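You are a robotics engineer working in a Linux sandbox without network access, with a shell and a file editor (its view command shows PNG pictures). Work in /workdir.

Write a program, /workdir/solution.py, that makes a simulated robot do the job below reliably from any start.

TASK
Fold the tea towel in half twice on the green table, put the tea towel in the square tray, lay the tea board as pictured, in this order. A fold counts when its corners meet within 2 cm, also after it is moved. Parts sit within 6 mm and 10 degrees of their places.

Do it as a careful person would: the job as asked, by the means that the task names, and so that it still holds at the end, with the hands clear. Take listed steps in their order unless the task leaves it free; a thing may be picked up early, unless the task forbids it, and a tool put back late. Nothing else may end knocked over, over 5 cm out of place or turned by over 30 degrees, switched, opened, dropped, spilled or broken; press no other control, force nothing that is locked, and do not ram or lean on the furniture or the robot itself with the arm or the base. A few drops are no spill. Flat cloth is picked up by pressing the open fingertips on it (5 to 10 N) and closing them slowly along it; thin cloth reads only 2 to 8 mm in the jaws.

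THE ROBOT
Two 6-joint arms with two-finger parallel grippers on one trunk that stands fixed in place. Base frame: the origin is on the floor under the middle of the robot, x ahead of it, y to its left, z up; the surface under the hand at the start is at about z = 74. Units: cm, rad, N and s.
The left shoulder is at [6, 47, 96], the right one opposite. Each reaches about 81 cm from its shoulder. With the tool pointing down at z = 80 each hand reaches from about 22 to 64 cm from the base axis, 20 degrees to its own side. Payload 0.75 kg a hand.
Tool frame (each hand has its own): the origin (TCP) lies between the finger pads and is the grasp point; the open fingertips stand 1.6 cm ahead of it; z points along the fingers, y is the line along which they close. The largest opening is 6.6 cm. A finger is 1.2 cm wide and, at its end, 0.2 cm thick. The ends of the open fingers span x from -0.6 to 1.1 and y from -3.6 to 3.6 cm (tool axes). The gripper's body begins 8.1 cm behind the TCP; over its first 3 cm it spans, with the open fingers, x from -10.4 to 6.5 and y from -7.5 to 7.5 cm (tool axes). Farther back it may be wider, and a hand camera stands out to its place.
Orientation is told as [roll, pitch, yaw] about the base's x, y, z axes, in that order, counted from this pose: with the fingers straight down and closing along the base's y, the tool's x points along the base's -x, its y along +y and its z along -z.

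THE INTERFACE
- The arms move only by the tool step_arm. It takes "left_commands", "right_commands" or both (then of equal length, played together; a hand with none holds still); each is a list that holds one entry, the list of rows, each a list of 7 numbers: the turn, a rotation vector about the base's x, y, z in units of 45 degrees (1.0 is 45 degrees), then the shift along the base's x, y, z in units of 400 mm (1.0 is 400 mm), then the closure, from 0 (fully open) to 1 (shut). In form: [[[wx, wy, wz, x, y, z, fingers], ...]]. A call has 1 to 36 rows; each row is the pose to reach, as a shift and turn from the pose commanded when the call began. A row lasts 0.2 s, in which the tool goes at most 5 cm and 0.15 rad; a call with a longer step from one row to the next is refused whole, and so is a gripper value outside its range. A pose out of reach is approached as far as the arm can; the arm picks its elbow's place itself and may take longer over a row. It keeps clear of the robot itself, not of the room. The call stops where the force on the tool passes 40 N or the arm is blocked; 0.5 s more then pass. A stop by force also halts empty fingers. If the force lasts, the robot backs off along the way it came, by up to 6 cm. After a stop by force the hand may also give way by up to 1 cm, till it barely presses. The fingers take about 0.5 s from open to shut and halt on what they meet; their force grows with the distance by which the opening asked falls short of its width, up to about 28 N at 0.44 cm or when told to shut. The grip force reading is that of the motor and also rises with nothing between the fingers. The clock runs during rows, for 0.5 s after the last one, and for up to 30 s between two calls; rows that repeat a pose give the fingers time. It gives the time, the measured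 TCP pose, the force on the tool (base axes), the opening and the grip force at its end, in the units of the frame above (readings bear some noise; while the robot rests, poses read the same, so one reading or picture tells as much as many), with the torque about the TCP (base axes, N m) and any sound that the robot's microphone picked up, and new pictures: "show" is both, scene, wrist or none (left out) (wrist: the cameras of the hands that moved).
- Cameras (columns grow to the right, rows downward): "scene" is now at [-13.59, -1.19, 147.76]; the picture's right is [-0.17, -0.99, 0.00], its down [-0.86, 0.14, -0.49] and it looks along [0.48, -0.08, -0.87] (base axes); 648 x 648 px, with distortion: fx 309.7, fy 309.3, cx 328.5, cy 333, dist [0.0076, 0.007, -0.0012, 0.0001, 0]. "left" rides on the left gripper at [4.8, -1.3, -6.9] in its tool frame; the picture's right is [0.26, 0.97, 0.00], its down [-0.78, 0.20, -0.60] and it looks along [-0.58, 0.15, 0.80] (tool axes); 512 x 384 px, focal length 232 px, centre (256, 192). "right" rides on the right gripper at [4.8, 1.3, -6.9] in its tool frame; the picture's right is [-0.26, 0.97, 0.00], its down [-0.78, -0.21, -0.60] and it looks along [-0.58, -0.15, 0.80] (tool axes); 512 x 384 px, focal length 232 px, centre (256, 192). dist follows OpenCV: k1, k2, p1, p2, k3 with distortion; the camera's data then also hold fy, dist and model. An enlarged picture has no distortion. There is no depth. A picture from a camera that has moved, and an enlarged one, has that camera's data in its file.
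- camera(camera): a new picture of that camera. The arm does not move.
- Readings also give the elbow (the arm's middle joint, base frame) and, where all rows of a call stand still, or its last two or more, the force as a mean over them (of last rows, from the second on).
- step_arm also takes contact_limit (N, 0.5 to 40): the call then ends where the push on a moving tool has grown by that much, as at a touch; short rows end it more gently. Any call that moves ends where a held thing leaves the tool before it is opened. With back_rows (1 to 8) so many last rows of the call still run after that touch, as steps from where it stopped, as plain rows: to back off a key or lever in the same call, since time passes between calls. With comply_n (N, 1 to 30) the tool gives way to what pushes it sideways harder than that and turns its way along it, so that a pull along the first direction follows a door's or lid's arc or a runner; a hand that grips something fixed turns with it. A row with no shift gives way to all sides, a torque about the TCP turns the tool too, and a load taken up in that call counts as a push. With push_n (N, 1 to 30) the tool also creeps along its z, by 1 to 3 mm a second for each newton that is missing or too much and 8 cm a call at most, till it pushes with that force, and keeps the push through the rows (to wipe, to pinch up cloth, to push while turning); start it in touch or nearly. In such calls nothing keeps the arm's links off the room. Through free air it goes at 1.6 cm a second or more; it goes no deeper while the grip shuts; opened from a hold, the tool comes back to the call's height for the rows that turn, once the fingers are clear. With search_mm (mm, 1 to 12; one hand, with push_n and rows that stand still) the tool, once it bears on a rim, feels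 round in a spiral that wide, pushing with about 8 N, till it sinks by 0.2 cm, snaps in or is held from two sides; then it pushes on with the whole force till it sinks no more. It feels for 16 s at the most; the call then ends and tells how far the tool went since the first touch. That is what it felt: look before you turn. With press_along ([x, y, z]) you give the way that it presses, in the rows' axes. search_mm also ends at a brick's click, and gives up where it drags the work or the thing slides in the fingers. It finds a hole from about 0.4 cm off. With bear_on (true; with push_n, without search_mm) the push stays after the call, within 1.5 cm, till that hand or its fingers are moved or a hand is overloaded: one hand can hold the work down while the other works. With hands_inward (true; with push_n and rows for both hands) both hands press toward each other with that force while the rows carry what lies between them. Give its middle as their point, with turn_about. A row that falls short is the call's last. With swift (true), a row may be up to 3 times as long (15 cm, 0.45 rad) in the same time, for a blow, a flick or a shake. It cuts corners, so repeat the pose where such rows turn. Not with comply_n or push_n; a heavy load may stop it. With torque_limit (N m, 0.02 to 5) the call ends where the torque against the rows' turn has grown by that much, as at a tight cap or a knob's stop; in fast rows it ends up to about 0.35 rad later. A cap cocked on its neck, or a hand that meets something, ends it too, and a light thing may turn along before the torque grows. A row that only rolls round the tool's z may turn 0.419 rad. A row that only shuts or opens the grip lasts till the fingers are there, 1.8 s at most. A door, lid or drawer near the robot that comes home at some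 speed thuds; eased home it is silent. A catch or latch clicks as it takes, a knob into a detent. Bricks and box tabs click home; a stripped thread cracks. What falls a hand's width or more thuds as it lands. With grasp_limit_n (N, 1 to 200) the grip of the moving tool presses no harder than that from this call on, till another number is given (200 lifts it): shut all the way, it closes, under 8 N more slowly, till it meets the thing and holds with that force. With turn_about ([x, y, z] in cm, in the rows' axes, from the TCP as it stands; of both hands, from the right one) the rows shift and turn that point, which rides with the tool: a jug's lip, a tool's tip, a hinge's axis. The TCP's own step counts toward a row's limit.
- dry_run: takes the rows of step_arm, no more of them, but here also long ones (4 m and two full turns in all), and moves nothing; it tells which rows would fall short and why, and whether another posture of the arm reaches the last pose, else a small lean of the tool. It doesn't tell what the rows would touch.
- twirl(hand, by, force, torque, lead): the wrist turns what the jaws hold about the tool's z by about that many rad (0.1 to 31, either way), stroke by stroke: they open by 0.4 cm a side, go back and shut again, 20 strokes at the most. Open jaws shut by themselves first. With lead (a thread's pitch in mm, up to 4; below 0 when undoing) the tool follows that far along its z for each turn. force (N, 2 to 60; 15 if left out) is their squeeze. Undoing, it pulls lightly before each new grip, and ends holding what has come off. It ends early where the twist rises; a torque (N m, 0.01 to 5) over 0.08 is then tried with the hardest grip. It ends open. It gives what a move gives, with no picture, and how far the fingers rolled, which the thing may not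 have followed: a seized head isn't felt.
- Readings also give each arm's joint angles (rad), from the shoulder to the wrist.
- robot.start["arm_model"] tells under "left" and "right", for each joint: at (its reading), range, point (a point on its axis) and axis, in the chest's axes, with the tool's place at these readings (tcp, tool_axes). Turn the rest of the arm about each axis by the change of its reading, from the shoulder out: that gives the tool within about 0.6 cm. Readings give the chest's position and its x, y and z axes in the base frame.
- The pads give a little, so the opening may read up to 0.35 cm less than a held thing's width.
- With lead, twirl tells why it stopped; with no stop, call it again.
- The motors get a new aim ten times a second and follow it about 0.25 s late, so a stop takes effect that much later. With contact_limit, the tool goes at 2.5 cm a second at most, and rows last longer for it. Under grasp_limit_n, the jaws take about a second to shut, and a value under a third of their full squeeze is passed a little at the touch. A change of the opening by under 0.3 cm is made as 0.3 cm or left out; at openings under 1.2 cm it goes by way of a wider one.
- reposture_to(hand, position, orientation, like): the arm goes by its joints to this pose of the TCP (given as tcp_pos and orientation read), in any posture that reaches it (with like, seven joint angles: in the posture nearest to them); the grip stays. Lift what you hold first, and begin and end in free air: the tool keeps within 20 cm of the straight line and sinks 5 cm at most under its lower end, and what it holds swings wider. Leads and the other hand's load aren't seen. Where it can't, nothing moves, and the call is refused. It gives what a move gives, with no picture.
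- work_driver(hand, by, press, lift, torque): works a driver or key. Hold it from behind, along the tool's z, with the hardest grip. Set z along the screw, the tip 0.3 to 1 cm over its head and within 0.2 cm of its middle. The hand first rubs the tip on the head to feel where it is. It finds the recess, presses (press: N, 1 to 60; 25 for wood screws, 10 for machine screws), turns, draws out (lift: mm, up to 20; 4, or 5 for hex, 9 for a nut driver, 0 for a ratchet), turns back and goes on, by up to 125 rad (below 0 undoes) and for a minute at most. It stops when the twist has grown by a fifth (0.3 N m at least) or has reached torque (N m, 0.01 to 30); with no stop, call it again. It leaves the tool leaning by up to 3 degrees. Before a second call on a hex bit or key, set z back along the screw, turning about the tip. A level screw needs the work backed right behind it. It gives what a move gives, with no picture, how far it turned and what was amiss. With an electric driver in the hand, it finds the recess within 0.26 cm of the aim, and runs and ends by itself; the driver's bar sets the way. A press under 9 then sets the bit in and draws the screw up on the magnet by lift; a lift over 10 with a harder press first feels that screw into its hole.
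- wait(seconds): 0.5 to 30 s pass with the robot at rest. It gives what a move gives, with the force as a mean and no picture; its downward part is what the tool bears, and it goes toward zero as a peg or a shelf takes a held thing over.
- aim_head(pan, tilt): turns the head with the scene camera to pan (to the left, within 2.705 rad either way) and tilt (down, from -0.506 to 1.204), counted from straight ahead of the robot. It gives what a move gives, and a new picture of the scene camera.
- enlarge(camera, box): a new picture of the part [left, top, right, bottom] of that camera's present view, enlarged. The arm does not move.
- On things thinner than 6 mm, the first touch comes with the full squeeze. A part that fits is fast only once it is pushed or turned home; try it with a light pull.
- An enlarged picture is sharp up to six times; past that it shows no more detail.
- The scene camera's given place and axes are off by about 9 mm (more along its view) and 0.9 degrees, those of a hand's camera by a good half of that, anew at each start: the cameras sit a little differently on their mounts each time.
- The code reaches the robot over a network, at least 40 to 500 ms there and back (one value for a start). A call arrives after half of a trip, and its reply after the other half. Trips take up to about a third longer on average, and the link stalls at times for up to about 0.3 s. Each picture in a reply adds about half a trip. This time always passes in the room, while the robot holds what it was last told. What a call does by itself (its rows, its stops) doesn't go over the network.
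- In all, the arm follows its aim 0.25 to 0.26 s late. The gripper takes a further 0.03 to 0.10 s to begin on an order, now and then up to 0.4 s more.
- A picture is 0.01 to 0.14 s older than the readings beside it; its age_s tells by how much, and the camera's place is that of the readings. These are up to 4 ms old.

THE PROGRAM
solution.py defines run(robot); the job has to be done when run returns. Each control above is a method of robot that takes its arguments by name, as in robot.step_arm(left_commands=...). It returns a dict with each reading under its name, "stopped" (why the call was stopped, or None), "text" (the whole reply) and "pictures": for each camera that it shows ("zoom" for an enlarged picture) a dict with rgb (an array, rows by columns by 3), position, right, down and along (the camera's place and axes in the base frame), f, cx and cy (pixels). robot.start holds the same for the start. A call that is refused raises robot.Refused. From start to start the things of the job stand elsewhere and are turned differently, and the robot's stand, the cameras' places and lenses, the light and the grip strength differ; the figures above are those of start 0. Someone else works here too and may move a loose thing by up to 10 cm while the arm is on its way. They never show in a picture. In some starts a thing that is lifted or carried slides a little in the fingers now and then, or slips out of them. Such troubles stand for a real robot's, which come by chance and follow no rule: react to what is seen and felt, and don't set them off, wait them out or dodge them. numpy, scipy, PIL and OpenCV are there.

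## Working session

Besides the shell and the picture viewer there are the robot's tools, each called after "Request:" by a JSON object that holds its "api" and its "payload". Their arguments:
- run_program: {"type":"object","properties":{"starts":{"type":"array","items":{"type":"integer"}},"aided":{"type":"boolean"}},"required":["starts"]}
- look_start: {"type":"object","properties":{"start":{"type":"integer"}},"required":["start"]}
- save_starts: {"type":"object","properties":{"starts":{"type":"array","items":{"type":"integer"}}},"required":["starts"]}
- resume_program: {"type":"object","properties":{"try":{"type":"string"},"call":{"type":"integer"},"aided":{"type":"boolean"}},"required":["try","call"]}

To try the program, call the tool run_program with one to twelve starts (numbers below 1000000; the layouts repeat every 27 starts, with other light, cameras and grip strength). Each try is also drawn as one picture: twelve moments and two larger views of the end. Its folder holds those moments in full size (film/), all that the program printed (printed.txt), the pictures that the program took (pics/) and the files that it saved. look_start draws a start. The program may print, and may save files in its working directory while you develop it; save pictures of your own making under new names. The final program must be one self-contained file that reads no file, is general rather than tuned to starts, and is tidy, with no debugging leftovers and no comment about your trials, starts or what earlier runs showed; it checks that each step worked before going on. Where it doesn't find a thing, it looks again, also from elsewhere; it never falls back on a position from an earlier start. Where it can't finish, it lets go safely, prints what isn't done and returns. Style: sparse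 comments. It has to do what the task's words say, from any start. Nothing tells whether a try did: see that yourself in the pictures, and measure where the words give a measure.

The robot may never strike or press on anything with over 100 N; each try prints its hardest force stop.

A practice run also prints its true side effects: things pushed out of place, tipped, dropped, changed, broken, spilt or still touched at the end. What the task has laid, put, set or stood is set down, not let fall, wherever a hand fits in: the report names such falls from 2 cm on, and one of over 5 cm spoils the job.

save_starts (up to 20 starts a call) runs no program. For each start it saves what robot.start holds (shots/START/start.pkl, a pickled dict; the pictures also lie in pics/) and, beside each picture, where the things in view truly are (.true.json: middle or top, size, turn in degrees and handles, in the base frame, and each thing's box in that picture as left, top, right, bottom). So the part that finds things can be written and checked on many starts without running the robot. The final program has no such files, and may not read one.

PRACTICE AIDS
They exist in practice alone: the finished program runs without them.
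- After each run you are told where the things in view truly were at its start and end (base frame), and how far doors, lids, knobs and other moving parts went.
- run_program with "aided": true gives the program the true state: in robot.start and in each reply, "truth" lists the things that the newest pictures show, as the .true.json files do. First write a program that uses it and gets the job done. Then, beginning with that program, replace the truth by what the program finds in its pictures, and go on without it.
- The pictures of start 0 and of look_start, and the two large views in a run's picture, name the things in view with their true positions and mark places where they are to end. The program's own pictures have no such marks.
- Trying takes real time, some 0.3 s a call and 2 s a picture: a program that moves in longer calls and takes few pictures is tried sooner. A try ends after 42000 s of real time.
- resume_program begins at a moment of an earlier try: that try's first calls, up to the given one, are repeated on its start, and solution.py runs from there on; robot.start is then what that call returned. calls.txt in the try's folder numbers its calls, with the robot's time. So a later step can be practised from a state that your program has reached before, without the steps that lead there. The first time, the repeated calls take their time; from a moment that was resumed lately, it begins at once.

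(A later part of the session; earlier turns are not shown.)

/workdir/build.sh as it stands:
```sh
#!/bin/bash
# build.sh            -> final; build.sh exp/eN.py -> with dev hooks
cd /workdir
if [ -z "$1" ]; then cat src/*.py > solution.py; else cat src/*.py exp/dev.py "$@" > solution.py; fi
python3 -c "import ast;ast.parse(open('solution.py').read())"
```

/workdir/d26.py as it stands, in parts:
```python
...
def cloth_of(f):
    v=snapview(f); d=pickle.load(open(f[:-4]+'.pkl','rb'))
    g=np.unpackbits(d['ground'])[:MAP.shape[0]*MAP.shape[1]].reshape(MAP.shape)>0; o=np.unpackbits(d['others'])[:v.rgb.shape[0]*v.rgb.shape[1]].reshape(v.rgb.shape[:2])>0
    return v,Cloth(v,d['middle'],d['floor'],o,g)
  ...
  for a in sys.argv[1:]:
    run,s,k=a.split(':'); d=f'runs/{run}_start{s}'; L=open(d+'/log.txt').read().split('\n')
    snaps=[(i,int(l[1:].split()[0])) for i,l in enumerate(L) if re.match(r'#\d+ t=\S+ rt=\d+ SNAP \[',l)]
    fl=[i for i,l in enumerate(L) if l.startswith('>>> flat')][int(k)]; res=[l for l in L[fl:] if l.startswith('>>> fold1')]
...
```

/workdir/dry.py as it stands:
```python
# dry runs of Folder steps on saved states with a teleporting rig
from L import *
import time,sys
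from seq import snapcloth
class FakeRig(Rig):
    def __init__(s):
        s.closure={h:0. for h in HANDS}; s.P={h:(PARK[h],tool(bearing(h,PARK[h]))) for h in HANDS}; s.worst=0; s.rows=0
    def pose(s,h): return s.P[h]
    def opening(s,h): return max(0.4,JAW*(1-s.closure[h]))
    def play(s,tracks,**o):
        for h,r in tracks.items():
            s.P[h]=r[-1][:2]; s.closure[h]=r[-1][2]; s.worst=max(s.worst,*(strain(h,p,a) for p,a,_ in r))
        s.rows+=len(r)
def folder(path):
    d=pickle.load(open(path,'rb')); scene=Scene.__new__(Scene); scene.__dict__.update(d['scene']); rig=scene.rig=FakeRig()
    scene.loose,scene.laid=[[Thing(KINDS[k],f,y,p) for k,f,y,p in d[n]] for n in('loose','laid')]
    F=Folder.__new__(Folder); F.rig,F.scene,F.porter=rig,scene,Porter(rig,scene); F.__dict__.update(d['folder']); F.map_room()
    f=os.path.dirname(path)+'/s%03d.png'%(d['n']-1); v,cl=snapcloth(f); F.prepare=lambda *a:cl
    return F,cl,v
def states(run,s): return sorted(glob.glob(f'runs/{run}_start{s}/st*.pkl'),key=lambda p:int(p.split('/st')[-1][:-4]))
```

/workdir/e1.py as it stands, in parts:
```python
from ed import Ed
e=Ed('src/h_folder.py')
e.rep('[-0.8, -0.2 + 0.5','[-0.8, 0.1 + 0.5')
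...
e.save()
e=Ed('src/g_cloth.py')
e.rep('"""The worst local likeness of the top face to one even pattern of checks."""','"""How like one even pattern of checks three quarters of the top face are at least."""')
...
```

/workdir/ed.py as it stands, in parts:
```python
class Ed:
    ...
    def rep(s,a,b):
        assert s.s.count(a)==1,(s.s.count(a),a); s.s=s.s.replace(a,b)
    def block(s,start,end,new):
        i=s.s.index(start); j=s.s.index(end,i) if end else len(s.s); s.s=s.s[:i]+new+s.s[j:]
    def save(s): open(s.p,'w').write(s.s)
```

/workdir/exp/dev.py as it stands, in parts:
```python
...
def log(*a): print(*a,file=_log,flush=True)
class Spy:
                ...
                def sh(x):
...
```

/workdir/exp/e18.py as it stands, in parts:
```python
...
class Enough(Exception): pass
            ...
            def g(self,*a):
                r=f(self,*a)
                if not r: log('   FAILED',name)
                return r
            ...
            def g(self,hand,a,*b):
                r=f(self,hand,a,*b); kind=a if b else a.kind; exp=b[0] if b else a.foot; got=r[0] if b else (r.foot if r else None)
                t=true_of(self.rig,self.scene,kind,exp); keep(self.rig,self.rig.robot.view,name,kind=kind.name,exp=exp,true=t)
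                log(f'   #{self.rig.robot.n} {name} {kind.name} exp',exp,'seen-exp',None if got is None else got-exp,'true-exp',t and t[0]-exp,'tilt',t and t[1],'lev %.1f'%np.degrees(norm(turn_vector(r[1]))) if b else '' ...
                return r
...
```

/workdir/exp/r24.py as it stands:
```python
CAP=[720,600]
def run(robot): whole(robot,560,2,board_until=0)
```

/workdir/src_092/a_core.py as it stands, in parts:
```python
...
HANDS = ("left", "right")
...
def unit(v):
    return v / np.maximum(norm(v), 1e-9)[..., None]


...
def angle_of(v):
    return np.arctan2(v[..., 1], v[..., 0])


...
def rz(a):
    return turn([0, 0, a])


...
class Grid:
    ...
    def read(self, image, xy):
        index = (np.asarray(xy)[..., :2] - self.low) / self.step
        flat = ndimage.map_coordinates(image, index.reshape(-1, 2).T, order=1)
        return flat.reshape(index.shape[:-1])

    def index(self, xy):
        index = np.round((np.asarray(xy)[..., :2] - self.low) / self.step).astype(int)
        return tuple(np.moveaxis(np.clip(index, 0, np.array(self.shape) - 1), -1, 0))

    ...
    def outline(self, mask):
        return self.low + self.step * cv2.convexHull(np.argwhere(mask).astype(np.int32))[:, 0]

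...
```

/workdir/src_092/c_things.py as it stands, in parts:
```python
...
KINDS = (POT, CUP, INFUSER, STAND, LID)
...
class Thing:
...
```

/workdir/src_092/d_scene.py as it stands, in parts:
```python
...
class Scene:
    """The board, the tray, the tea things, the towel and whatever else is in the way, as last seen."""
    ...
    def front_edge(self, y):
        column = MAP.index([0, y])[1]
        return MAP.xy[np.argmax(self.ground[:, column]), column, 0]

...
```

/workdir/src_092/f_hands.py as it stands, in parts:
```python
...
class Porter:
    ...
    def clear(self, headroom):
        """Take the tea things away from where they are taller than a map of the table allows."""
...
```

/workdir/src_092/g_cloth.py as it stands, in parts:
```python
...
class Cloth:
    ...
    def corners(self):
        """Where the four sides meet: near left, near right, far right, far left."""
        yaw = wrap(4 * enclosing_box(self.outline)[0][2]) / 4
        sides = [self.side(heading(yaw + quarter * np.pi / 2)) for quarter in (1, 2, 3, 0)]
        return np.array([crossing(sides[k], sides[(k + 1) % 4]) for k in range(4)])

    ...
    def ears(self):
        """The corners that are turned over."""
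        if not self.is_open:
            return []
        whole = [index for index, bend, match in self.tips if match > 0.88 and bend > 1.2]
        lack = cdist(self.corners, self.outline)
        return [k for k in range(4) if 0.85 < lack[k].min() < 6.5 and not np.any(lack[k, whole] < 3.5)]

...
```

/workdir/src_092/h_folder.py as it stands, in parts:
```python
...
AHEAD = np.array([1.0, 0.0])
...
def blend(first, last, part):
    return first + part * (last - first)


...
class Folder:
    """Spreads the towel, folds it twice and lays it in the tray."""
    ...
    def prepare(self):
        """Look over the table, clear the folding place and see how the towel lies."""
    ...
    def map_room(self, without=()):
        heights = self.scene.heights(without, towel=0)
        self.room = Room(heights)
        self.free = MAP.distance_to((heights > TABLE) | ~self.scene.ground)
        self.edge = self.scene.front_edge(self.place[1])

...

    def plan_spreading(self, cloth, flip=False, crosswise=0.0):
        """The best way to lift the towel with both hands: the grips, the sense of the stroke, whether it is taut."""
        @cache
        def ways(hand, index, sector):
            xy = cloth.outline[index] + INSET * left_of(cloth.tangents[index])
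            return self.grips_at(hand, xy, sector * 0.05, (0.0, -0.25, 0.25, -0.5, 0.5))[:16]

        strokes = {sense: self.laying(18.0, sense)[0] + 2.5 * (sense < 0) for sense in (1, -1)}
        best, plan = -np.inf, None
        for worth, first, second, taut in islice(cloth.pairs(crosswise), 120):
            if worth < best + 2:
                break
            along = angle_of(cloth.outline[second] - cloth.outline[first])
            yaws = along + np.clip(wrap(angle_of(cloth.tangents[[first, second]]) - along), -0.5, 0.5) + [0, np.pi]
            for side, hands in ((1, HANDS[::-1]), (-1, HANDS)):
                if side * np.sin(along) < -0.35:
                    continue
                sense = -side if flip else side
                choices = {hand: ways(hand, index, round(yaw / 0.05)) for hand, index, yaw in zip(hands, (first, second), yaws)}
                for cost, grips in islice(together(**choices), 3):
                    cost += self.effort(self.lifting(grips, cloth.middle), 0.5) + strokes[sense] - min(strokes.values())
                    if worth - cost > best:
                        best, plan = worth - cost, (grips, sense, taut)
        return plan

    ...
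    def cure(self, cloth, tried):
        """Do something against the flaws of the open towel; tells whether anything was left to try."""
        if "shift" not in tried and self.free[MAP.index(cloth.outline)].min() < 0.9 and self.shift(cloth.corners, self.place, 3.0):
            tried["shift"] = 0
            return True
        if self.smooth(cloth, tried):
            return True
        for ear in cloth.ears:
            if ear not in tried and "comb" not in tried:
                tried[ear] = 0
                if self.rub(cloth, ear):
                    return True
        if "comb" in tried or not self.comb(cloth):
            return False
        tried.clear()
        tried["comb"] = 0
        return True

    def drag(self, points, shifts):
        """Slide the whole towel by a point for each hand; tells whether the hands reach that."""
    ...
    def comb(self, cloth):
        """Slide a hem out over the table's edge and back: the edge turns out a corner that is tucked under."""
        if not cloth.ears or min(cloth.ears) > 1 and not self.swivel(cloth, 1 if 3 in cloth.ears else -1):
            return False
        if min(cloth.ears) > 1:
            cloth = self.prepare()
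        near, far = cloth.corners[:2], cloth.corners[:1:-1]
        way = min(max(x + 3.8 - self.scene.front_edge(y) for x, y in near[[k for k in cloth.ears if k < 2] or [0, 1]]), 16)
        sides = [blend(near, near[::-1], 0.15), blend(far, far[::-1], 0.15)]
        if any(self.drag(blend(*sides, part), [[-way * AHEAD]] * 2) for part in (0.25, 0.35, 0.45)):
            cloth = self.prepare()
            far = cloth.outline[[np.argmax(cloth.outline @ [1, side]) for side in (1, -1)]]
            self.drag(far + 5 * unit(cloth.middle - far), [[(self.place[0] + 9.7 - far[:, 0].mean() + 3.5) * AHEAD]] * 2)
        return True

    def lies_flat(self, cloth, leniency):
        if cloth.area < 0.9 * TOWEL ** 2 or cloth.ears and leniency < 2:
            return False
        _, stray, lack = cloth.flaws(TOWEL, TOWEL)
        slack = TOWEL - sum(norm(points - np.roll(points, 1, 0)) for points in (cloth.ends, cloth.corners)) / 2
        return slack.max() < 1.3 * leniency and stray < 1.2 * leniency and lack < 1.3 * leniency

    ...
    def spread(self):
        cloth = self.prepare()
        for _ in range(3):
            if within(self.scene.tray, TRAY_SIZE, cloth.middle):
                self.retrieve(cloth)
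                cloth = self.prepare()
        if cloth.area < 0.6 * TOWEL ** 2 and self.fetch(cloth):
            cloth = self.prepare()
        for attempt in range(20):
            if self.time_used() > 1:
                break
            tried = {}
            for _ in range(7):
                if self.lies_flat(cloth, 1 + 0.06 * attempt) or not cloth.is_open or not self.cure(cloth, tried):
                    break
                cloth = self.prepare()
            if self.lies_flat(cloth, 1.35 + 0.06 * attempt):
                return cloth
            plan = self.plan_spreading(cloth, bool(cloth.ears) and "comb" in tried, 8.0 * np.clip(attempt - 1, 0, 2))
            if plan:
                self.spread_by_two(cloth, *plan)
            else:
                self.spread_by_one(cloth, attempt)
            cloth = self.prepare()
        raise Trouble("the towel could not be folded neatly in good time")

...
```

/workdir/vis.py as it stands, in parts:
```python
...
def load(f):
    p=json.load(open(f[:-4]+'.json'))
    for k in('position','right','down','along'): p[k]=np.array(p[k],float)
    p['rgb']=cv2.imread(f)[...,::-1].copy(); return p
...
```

```bash
cd /workdir && cat > d37.py <<'E'
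from dry import *
import re
from d26 import cloth_of
for run,s,n in (('083',55,473),('083',61,565),('083',70,245),('083',70,601),('089',124,199),('089',125,388),('089',128,232),('089',129,207),('089',130,158)):
    d=f'runs/{run}_start{s}'; L=open(d+'/log.txt').read().split('\n')
    snaps=[(i,int(l[1:].split()[0])) for i,l in enumerate(L) if re.match(r'#\d+ t=\S+ rt=\d+ SNAP \[',l)]
    k=[x for _,x in snaps].index(n)
    P=pickle.load(open(f'{d}/st{n+1:03d}.pkl','rb')); scene=Scene.__new__(Scene); scene.__dict__.update(P['scene'])
    print(run,s,n,'edge',[round(float(scene.front_edge(y)),1) for y in (-15,0,15)])
    for i,m in snaps[k-1:k+2]: print('   ',L[i][:150])
    for l in L[snaps[k-1][0]:snaps[k+1][0]]:
        if 'slide' in l: print('      ',l[:200])
E
python d37.py; grep -n "def front_edge" -A10 src/d_scene.py
```

```text
083 55 473 edge [23.6, 23.6, 23.6]
    #460 t=705.9 rt=3603 SNAP [[30.3, -4.3, 0.1], [38.2, -28.7, 0.1], [60.6, -29.5, 0.1], [57.9, -1.3, 0.1]] top 75.1
    #473 t=726.8 rt=3684 SNAP [[23.4, -3.8, -7.1], [23.9, -27.7, 0.2], [46.8, -29.2, 0.1], [44.3, -0.9, 0.1]] top 74.6
    #486 t=746.4 rt=3754 SNAP [[27.3, -3.7, 0.1], [34.2, -27.6, 0.1], [58.2, -29.0, 0.1], [55.1, -0.7, 0.1]] top 75.0
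          slide [('left', array([41.  , -7.65]), np.float64(0.73), array([-14.24,  -0.  ])), ('right', array([ 43.28, -27.18]), np.float64(0.0), array([-14.24,  -0.  ]))]
          slide [('left', array([41.85, -5.41]), np.float64(0.73), array([11.55,  0.  ])), ('right', array([ 43.39, -25.52]), np.float64(0.0), array([11.55,  0.  ]))]
083 61 565 edge [22.4, 22.0, 22.0]
    #552 t=946.9 rt=5718 SNAP [[30.3, -12.4, 0.1], [31.9, 13.2, 0.1], [57.5, 15.6, 0.5], [58.2, -12.2, 0.1]] top 75.2
    #565 t=965.5 rt=5790 SNAP [[19.6, -12.1, 0.1], [21.5, 12.5, 0.1], [47.0, 15.7, 0.5], [47.3, -12.5, 0.1]] top 75.3
    #578 t=984.0 rt=5858 SNAP [[28.8, -12.3, 0.1], [30.8, 13.0, 0.1], [56.5, 15.5, 0.5], [56.5, -12.6, 0.1]] top 75.1
          slide [('left', array([36.53, 11.28]), np.float64(-0.21), array([-11.31,  -0.  ])), ('right', array([37.16, -8.2 ]), np.float64(-0.21), array([-11.31,  -0.  ]))]
          slide [('left', array([43.68, 12.09]), np.float64(0.21), array([9.73, 0.  ])), ('right', array([43.82, -8.59]), np.float64(0.38), array([9.73, 0.  ]))]
083 70 245 edge [23.6, 23.6, 23.6]
    #232 t=436.1 rt=1806 SNAP [[64.3, -23.9, 0.5], [56.1, 2.7, 0.1], [32.6, -3.4, 0.1], [40.9, -26.0, 0.2]] top 75.4
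    #245 t=461.1 rt=1894 SNAP [[49.2, -25.8, 0.5], [44.8, 2.2, 0.2], [22.5, -3.9, -6.0], [26.5, -25.1, 0.1]] top 75.9
    #258 t=483.9 rt=2021 SNAP [[59.4, -25.6, 0.6], [54.7, 2.1, 0.2], [26.9, -3.1, 0.1], [34.7, -25.3, 0.2]] top 75.3
          slide [('left', array([42.57, -5.83]), np.float64(0.63), array([-16.,  -0.])), ('right', array([ 46.01, -24.51]), np.float64(-0.38), array([-16.,  -0.]))]
          slide [('left', array([42.41, -2.35]), np.float64(0.52), array([10.04,  0.  ])), ('right', array([ 45.62, -22.63]), np.float64(0.0), array([10.04,  0.  ]))]
083 70 601 edge [23.6, 23.6, 23.6]
    #588 t=1143.8 rt=5161 SNAP [[55.5, -20.8, 1.4], [57.4, 6.8, 0.6], [32.9, 9.7, 0.1], [28.9, -17.0, 0.1]] top 75.5
    #601 t=1166.3 rt=5234 SNAP [[45.7, -20.8, 1.4], [47.9, 6.8, 0.6], [23.5, 10.0, -2.1], [22.9, -16.9, -4.0]] top 75.4
    #614 t=1188.9 rt=5296 SNAP [[55.5, -20.4, 1.5], [57.5, 7.0, 0.6], [29.8, 10.0, 0.1], [28.4, -17.8, 0.1]] top 75.5
          slide [('left', array([36.96,  4.73]), np.float64(0.0), array([-10.78,  -0.  ])), ('right', array([ 35.51, -13.96]), np.float64(-0.21), array([-10.78,  -0.  ]))]
          slide [('left', array([44.65,  3.22]), np.float64(0.52), array([9.87, 0.  ])), ('right', array([ 43.52, -17.05]), np.float64(0.0), array([9.87, 0.  ]))]
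089 124 199 edge [23.6, 23.6, 23.6]
    #186 t=288.6 rt=1491 SNAP [[30.4, -17.2, 0.1], [56.5, -24.5, 0.1], [63.8, 2.1, 0.1], [39.8, 5.7, 0.2]] top 75.4
    #199 t=309.9 rt=1598 SNAP [[22.6, -17.5, -8.3], [41.8, -24.7, 0.1], [48.7, 2.4, 0.1], [24.9, 6.0, 0.3]] top 75.3
    #229 t=351.8 rt=1751 SNAP [[26.4, -18.1, 0.1], [53.7, -24.6, 0.1], [60.2, 2.6, 0.1], [35.0, 5.7, 0.1]] top 74.9
          slide [('left', array([41.99,  3.51]), np.float64(0.38), array([-16.,  -0.])), ('right', array([ 38.15, -15.35]), np.float64(-0.38), array([-16.,  -0.]))]
          slide [('left', array([44.56, -0.61]), np.float64(0.73), array([11.97,  0.  ])), ('right', array([ 39.84, -20.01]), np.float64(0.0), array([11.97,  0.  ]))]
089 125 388 edge [24.0, 23.6, 23.6]
    #359 t=558.2 rt=3178 SNAP [[60.5, 8.6, 0.1], [56.6, -18.5, 0.1], [29.3, -12.6, 0.1], [36.3, 11.4, 0.1]] top 76.3
    #388 t=598.0 rt=3367 SNAP [[48.2, 9.1, 0.1], [43.6, -18.5, 0.1], [23.2, -12.2, -7.2], [24.0, 10.8, -1.7]] top 74.9
    #401 t=616.7 rt=3470 SNAP [[58.5, 8.9, 0.1], [54.6, -18.3, 0.1], [26.7, -13.8, 0.1], [30.9, 13.9, 0.1]] top 74.8
          slide [('left', array([39.46,  8.83]), np.float64(-0.21), array([-13.6,  -0. ])), ('right', array([ 36.75, -10.04]), np.float64(-0.38), array([-13.6,  -0. ]))]
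          slide [('left', array([44.04,  5.83]), np.float64(0.38), array([10.71,  0.  ])), ('right', array([ 41.24, -13.87]), np.float64(0.21), array([10.71,  0.  ]))]
089 128 232 edge [29.2, 29.2, 29.2]
    #219 t=363.0 rt=2014 SNAP [[60.9, 5.0, 0.1], [34.1, 0.1, 0.1], [36.7, -25.0, 0.1], [62.0, -20.5, 0.1]] top 76.1
    #232 t=382.7 rt=2119 SNAP [[53.9, 5.4, 0.1], [28.5, 1.0, -2.0], [30.0, -25.1, 0.1], [55.7, -20.6, 0.1]] top 75.1
    #245 t=402.3 rt=2207 SNAP [[59.9, 5.6, 0.1], [32.5, 2.1, 0.1], [36.3, -25.6, 0.1], [61.4, -20.1, 0.3]] top 75.4
          slide [('left', array([40.43, -1.21]), np.float64(0.38), array([-7.43, -0.  ])), ('right', array([ 43.56, -20.  ]), np.float64(0.0), array([-7.43, -0.  ]))]
          slide [('left', array([51.07,  1.17]), np.float64(0.73), array([6.56, 0.  ])), ('right', array([ 52.46, -19.5 ]), np.float64(0.21), array([6.56, 0.  ]))]
089 129 207 edge [23.6, 23.2, 23.2]
    #194 t=324.5 rt=1670 SNAP [[27.7, -7.4, 0.1], [53.5, -18.2, 0.2], [63.2, 7.8, 0.1], [38.4, 16.5, 0.1]] top 75.1
    #207 t=345.8 rt=1767 SNAP [[22.4, -6.8, -10.5], [38.6, -17.7, 0.2], [47.7, 8.9, 0.1], [23.2, 15.3, -2.0]] top 75.4
    #236 t=389.6 rt=1880 SNAP [[26.1, -8.8, 0.1], [52.8, -17.7, 0.1], [61.6, 8.7, 0.1], [35.4, 17.6, 0.1]] top 74.9
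          slide [('left', array([47.46,  9.53]), np.float64(0.21), array([-16.,  -0.])), ('right', array([41.05, -8.34]), np.float64(-0.21), array([-16.,  -0.]))]
          slide [('left', array([43.2,  6.2]), np.float64(0.38), array([14.22,  0.  ])), ('right', array([ 37.2 , -12.82]), np.float64(0.21), array([14.22,  0.  ]))]
089 130 158 edge [24.4, 24.0, 24.0]
    #145 t=247.4 rt=1415 SNAP [[40.7, -25.9, 0.2], [63.6, -19.3, 0.1], [61.4, 1.7, 0.1], [33.4, -1.6, 0.1]] top 76.8
    #158 t=268.1 rt=1525 SNAP [[29.1, -25.7, 0.2], [55.9, -17.8, 0.1], [49.9, 3.5, 0.1], [22.6, -2.2, -0.4]] top 75.8
    #171 t=288.5 rt=1636 SNAP [[34.4, -26.7, 0.2], [60.7, -17.1, 0.1], [53.8, 4.0, 0.1], [26.5, -0.8, 0.1]] top 75.6
          slide [('left', array([40.14, -3.79]), np.float64(0.38), array([-11.53,  -0.  ])), ('right', array([ 45.39, -19.79]), np.float64(0.21), array([-11.53,  -0.  ]))]
          slide [('left', array([46.6, -0.4]), np.float64(0.52), array([4.51, 0.  ])), ('right', array([ 51.12, -15.66]), np.float64(0.21), array([4.51, 0.  ]))]
137:    def front_edge(self, y):
138-        column = MAP.index([0, y])[1]
139-        return MAP.xy[np.argmax(self.ground[:, column]), column, 0]
140-
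141-    def map_clutter(self, view, known):
142-        """The heights of unknown things, as far as their silhouettes allow."""
143-        strange = np.float32(grown(shrunk((view.tones["green"] == 0) & ~known, 2), 2))
144-        column = shrunk(self.ground, 3) & (MAP.rectify(view, view.tones["seen"], TABLE) > 0.5)
145-        rise = np.zeros(MAP.shape)
146-        for height in np.arange(0.3, 16):
147-            column &= MAP.rectify(view, 1 - strange, TABLE + height) < 0.5
```

```bash
cd /workdir && cat > p1.py <<'E'
from ed import Ed
e=Ed('src/h_folder.py')
e.rep("def plan_spreading(self, cloth, flip=False, crosswise=0.0):","def plan_spreading(self, cloth, crosswise=0.0):")
e.rep("""            for side, hands in ((1, HANDS[::-1]), (-1, HANDS)):
                if side * np.sin(along) < -0.35:
                    continue
                sense = -side if flip else side
""","""            for sense, hands in ((1, HANDS[::-1]), (-1, HANDS)):
                if sense * np.sin(along) < -0.35:
                    continue
""")
e.rep("""self.plan_spreading(cloth, bool(cloth.ears) and "comb" in tried, 8.0""","self.plan_spreading(cloth, 8.0")
e.rep("""            if ear not in tried and "comb" not in tried:""","""            if ear not in tried:""")
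e.rep("""        if "comb" in tried or not self.comb(cloth):
            return False
        tried.clear()
        tried["comb"] = 0
        return True
""","""        combs = tried.get("combs", 0)
        if combs == 3 or not self.comb(cloth):
            return False
        tried.clear()
        tried["combs"] = combs + 1
        return True
""")
e.block("        near, far = cloth.corners[:2], cloth.corners[:1:-1]\n        way =","    def lies_flat",'''        near, far = cloth.corners[:2], cloth.corners[:1:-1]
        overhang = min(4.8 + 0.7 * cdist(near, cloth.outline).min(1).max(), 7.0)
        y = blend(near[:, 1].mean(), self.place[1], 0.5)
        hem = np.array([self.scene.front_edge(y) - overhang, y])
        straighten = rz(angle_of(near[0] - near[1]) - np.pi / 2)[:2, :2]
        holds = (blend(blend(near, near[::-1], 0.15), blend(far, far[::-1], 0.15), part) for part in (0.32, 0.4, 0.48, 0.6))
        if not any(self.drag(points, (hem + (points - near.mean(0)) @ straighten - points)[:, None]) for points in holds):
            return False
        cloth = self.prepare()
        far = cloth.outline[[np.argmax(cloth.outline @ [1, side]) for side in (1, -1)]]
        back = (self.place[0] + 13.2 - far[:, 0].mean()) * AHEAD
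        any(self.drag(far + inset * unit(cloth.middle - far), [[back]] * 2) for inset in (5, 7, 9))
        return True

''')
e.rep("for _ in range(7):\n                if self.lies_flat","for _ in range(12):\n                if self.lies_flat")
e.save()
e=Ed('src/g_cloth.py')
e.rep("if match > 0.88 and bend > 1.2]","if match > 0.88 and bend > 0.95]")
e.save()
E
python p1.py && grep -n "def comb" -A24 src/h_folder.py && grep -n "^def rz" -A4 src/a_core.py && grep -n "def cure" -A22 src/h_folder.py
```

```text
574:    def comb(self, cloth):
575-        """Slide a hem out over the table's edge and back: the edge turns out a corner that is tucked under."""
576-        if not cloth.ears or min(cloth.ears) > 1 and not self.swivel(cloth, 1 if 3 in cloth.ears else -1):
577-            return False
578-        if min(cloth.ears) > 1:
579-            cloth = self.prepare()
580-        near, far = cloth.corners[:2], cloth.corners[:1:-1]
581-        overhang = min(4.8 + 0.7 * cdist(near, cloth.outline).min(1).max(), 7.0)
582-        y = blend(near[:, 1].mean(), self.place[1], 0.5)
583-        hem = np.array([self.scene.front_edge(y) - overhang, y])
584-        straighten = rz(angle_of(near[0] - near[1]) - np.pi / 2)[:2, :2]
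585-        holds = (blend(blend(near, near[::-1], 0.15), blend(far, far[::-1], 0.15), part) for part in (0.32, 0.4, 0.48, 0.6))
586-        if not any(self.drag(points, (hem + (points - near.mean(0)) @ straighten - points)[:, None]) for points in holds):
587-            return False
588-        cloth = self.prepare()
589-        far = cloth.outline[[np.argmax(cloth.outline @ [1, side]) for side in (1, -1)]]
590-        back = (self.place[0] + 13.2 - far[:, 0].mean()) * AHEAD
591-        any(self.drag(far + inset * unit(cloth.middle - far), [[back]] * 2) for inset in (5, 7, 9))
592-        return True
593-
594-    def lies_flat(self, cloth, leniency):
595-        if cloth.area < 0.9 * TOWEL ** 2 or cloth.ears and leniency < 2:
596-            return False
597-        _, stray, lack = cloth.flaws(TOWEL, TOWEL)
598-        slack = TOWEL - sum(norm(points - np.roll(points, 1, 0)) for points in (cloth.ends, cloth.corners)) / 2
79:def rz(a):
80-    return turn([0, 0, a])
81-
82-
83-def tool(yaw, lean=0.0, toward=0.0):
534:    def cure(self, cloth, tried):
535-        """Do something against the flaws of the open towel; tells whether anything was left to try."""
536-        if "shift" not in tried and self.free[MAP.index(cloth.outline)].min() < 0.9 and self.shift(cloth.corners, self.place, 3.0):
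537-            tried["shift"] = 0
538-            return True
539-        if self.smooth(cloth, tried):
540-            return True
541-        for ear in cloth.ears:
542-            if ear not in tried:
543-                tried[ear] = 0
544-                if self.rub(cloth, ear):
545-                    return True
546-        combs = tried.get("combs", 0)
547-        if combs == 3 or not self.comb(cloth):
548-            return False
549-        tried.clear()
550-        tried["combs"] = combs + 1
551-        return True
552-
553-    def drag(self, points, shifts):
554-        """Slide the whole towel by a point for each hand; tells whether the hands reach that."""
555-        def reachable(hand, point, way):
556-            ways = [(cost + self.effort([{hand: replace(grip, xy=point + shift).pose()} for shift in way], 0.8), grip)
```

```bash
cd /workdir && cat > p2.py <<'E'
from ed import Ed
e=Ed('src/h_folder.py')
e.block("        if not any(self.drag(points, (hem","    def lies_flat",'''        if any(self.drag(points, (hem + (points - near.mean(0)) @ straighten - points)[:, None]) for points in holds):
            self.draw_back(self.prepare())
        return True

    def draw_back(self, cloth):
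        """Slide the towel that hangs over the table's edge back to the folding place."""
        far = cloth.outline[[np.argmax(cloth.outline @ [1, side]) for side in (1, -1)]]
        back = (self.place[0] + 13.2 - far[:, 0].mean()) * AHEAD
        return any(self.drag(far + inset * unit(cloth.middle - far), [[back]] * 2) for inset in (5, 7, 9))

''')
e.save()
E
python p2.py && ./build.sh && cat > d38.py <<'E'
from dry import *
from d26 import cloth_of
for run,s,n,m in (('083',55,460,473),('083',61,552,565),('083',70,232,245),('089',124,186,199),('089',125,359,388),('089',128,219,232),('089',129,194,207),('089',130,145,158)):
    d=f'runs/{run}_start{s}'; P=pickle.load(open(f'{d}/st{n+1}.pkl','rb')); scene=Scene.__new__(Scene); scene.__dict__.update(P['scene']); rig=scene.rig=FakeRig()
    scene.loose,scene.laid=[[Thing(KINDS[k],f,y,p) for k,f,y,p in P[m]] for m in('loose','laid')]
    F=Folder.__new__(Folder); F.rig,F.scene=rig,scene; F.__dict__.update(P['folder']); F.map_room()
    v,cl=cloth_of(d+'/s%03d.png'%n); v2,cl2=cloth_of(d+'/s%03d.png'%m); F.prepare=lambda:cl2
    F.slide=lambda g,sh: print('   ',[(h,np.round(x.xy,1).tolist(),round(float(x.pitch),2),np.round(x.xy+sh[h],1).tolist()) for h,x in g.items()])
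    t0=time.time(); print(s,n,'edge',F.edge,'place',F.place,cl.ears,np.round(cl.corners,1).tolist()); print('   ',F.comb(cl),round(time.time()-t0,1))
E
head -20 L.py; python d38.py
```

```text
import glob,json,pickle,os
exec(''.join(open(f).read() for f in sorted(glob.glob('/workdir/src/*.py'))))
np.set_printoptions(linewidth=200,suppress=True,precision=2)
def load(f):
    p=json.load(open(f[:-4]+'.json')); p['rgb']=cv2.imread(f)[...,::-1].copy(); return View.of(p)
def save(f,rgb): cv2.imwrite(f,np.ascontiguousarray(rgb[...,::-1]))
def asview(d): return View(d['rgb'],d['f'],d['centre'],d['position'],d['axes'])
def rig_of(d):
    c=pickle.load(open(d+'/calib.pkl','rb')); r=Rig.__new__(Rig); r.errors=c['errors']; r.head_errors=c['head']; r.mount=c['mount']; r.green={k:load(d+f'/pics/000_{k}.png').table_colour() for k in ('scene','left','right')}; return r,c
def snapview(f):
    d=pickle.load(open(f[:-4]+'.pkl','rb')); v=View(cv2.imread(f)[...,::-1].copy(),d['f'],d['centre'],d['position'],d['axes'],d['green']); v.corners=d['corners']; return v
def top(v,c,half=19,step=.04,z=TABLE+.1,marks=()):
    g=Grid(np.array(c[:2])-half,np.array(c[:2])+half-step/2,step); im=np.ascontiguousarray(g.rectify(v,v.rgb,z))
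    for k,p in enumerate(marks):
        i,j=g.index(p); cv2.circle(im,(int(j),int(i)),4,(255,0,0),1)
    return np.ascontiguousarray(im[::-1,::-1])
55 460 edge 23.599999999999973 place [ 44.  -12.4] [1] [[30.6, -4.5], [34.4, -32.3], [61.1, -29.7], [58.9, -1.5]]
    [('left', [40.2, -7.7], 0.63, [[26.1, -5.9]]), ('right', [42.5, -27.3], -0.21, [[25.8, -25.5]])]
    [('left', [41.8, -5.4], 0.73, [[53.4, -5.4]]), ('right', [43.4, -25.5], 0.0, [[54.9, -25.5]])]
    True 0.0
61 552 edge 21.99999999999998 place [43.6  0. ] [0] [[29.5, 15.3], [30.4, -12.5], [58.1, -12.1], [57.1, 15.9]]
    [('left', [38.5, 11.3], -0.21, [[24.6, 10.3]]), ('right', [39.1, -8.2], -0.21, [[24.6, -9.2]])]
    [('left', [43.7, 12.1], 0.21, [[53.4, 12.1]]), ('right', [43.8, -8.6], 0.38, [[53.6, -8.6]])]
    True 0.1
70 232 edge 23.599999999999973 place [44.  -9.2] [1] [[32.7, -3.9], [37.3, -31.0], [64.3, -23.8], [58.8, 2.1]]
    [('left', [41.8, -6.0], 0.73, [[25.2, -3.2]]), ('right', [45.2, -24.7], -0.21, [[25.4, -22.2]])]
    [('left', [42.4, -2.3], 0.52, [[52.5, -2.3]]), ('right', [45.6, -22.6], 0.0, [[55.7, -22.6]])]
    True 0.1
124 186 edge 23.599999999999973 place [44.  -9.2] [0] [[35.9, 9.5], [30.7, -17.7], [57.3, -24.3], [63.5, 1.7]]
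    [('left', [43.9, 3.0], 0.0, [[25.7, 2.3]]), ('right', [40.0, -15.8], 0.0, [[25.4, -16.9]])]
    [('left', [44.6, -0.6], 0.73, [[56.5, -0.6]]), ('right', [39.8, -20.0], 0.0, [[51.8, -20.0]])]
    True 0.1
125 359 edge 23.99999999999997 place [43.2 -5.6] [0] [[33.4, 14.3], [29.2, -12.6], [57.0, -18.6], [60.0, 8.5]]
    [('left', [41.3, 8.4], 0.0, [[25.9, 6.6]]), ('right', [38.7, -10.5], 0.0, [[26.2, -12.4]])]
    [('left', [44.0, 5.8], 0.38, [[54.8, 5.8]]), ('right', [41.2, -13.9], 0.21, [[51.9, -13.9]])]
    True 0.1
128 219 edge 29.199999999999953 place [48.4 -7.6] [0, 2] [[32.8, 2.2], [37.3, -24.4], [64.9, -22.8], [60.6, 4.8]]
    [('left', [42.4, -1.0], 0.38, [[31.8, -0.6]]), ('right', [45.5, -19.9], 0.0, [[31.8, -19.7]])]
    [('left', [51.1, 1.2], 0.73, [[57.6, 1.2]]), ('right', [52.5, -19.5], 0.21, [[59.0, -19.5]])]
    True 0.1
129 194 edge 23.199999999999974 place [44.  -3.2] [0] [[37.3, 18.2], [27.9, -7.3], [54.0, -18.1], [63.0, 7.4]]
    [('left', [44.1, 10.9], 0.0, [[26.6, 10.2]]), ('right', [37.7, -6.9], 0.38, [[26.6, -8.8]])]
    [('left', [43.2, 6.2], 0.38, [[57.4, 6.2]]), ('right', [37.2, -12.8], 0.21, [[51.4, -12.8]])]
    True 0.1
130 145 edge 23.99999999999997 place [ 44.  -10.4] [0] [[31.7, -1.2], [40.3, -25.8], [65.3, -15.6], [60.9, 2.1]]
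    [('left', [42.1, -3.5], 0.63, [[27.5, -4.5]]), ('right', [47.2, -19.1], 0.0, [[27.1, -21.0]])]
    [('left', [46.6, -0.4], 0.52, [[51.1, -0.4]]), ('right', [51.1, -15.7], 0.21, [[55.6, -15.7]])]
    True 0.1
```

```bash
cd /workdir && python names.py; cp -r src src_093 && ./build.sh exp/t3.py exp/e18.py exp/r24.py
```

```text
unused defs ['run']
unused globals ['run']
unknown attrs []
```

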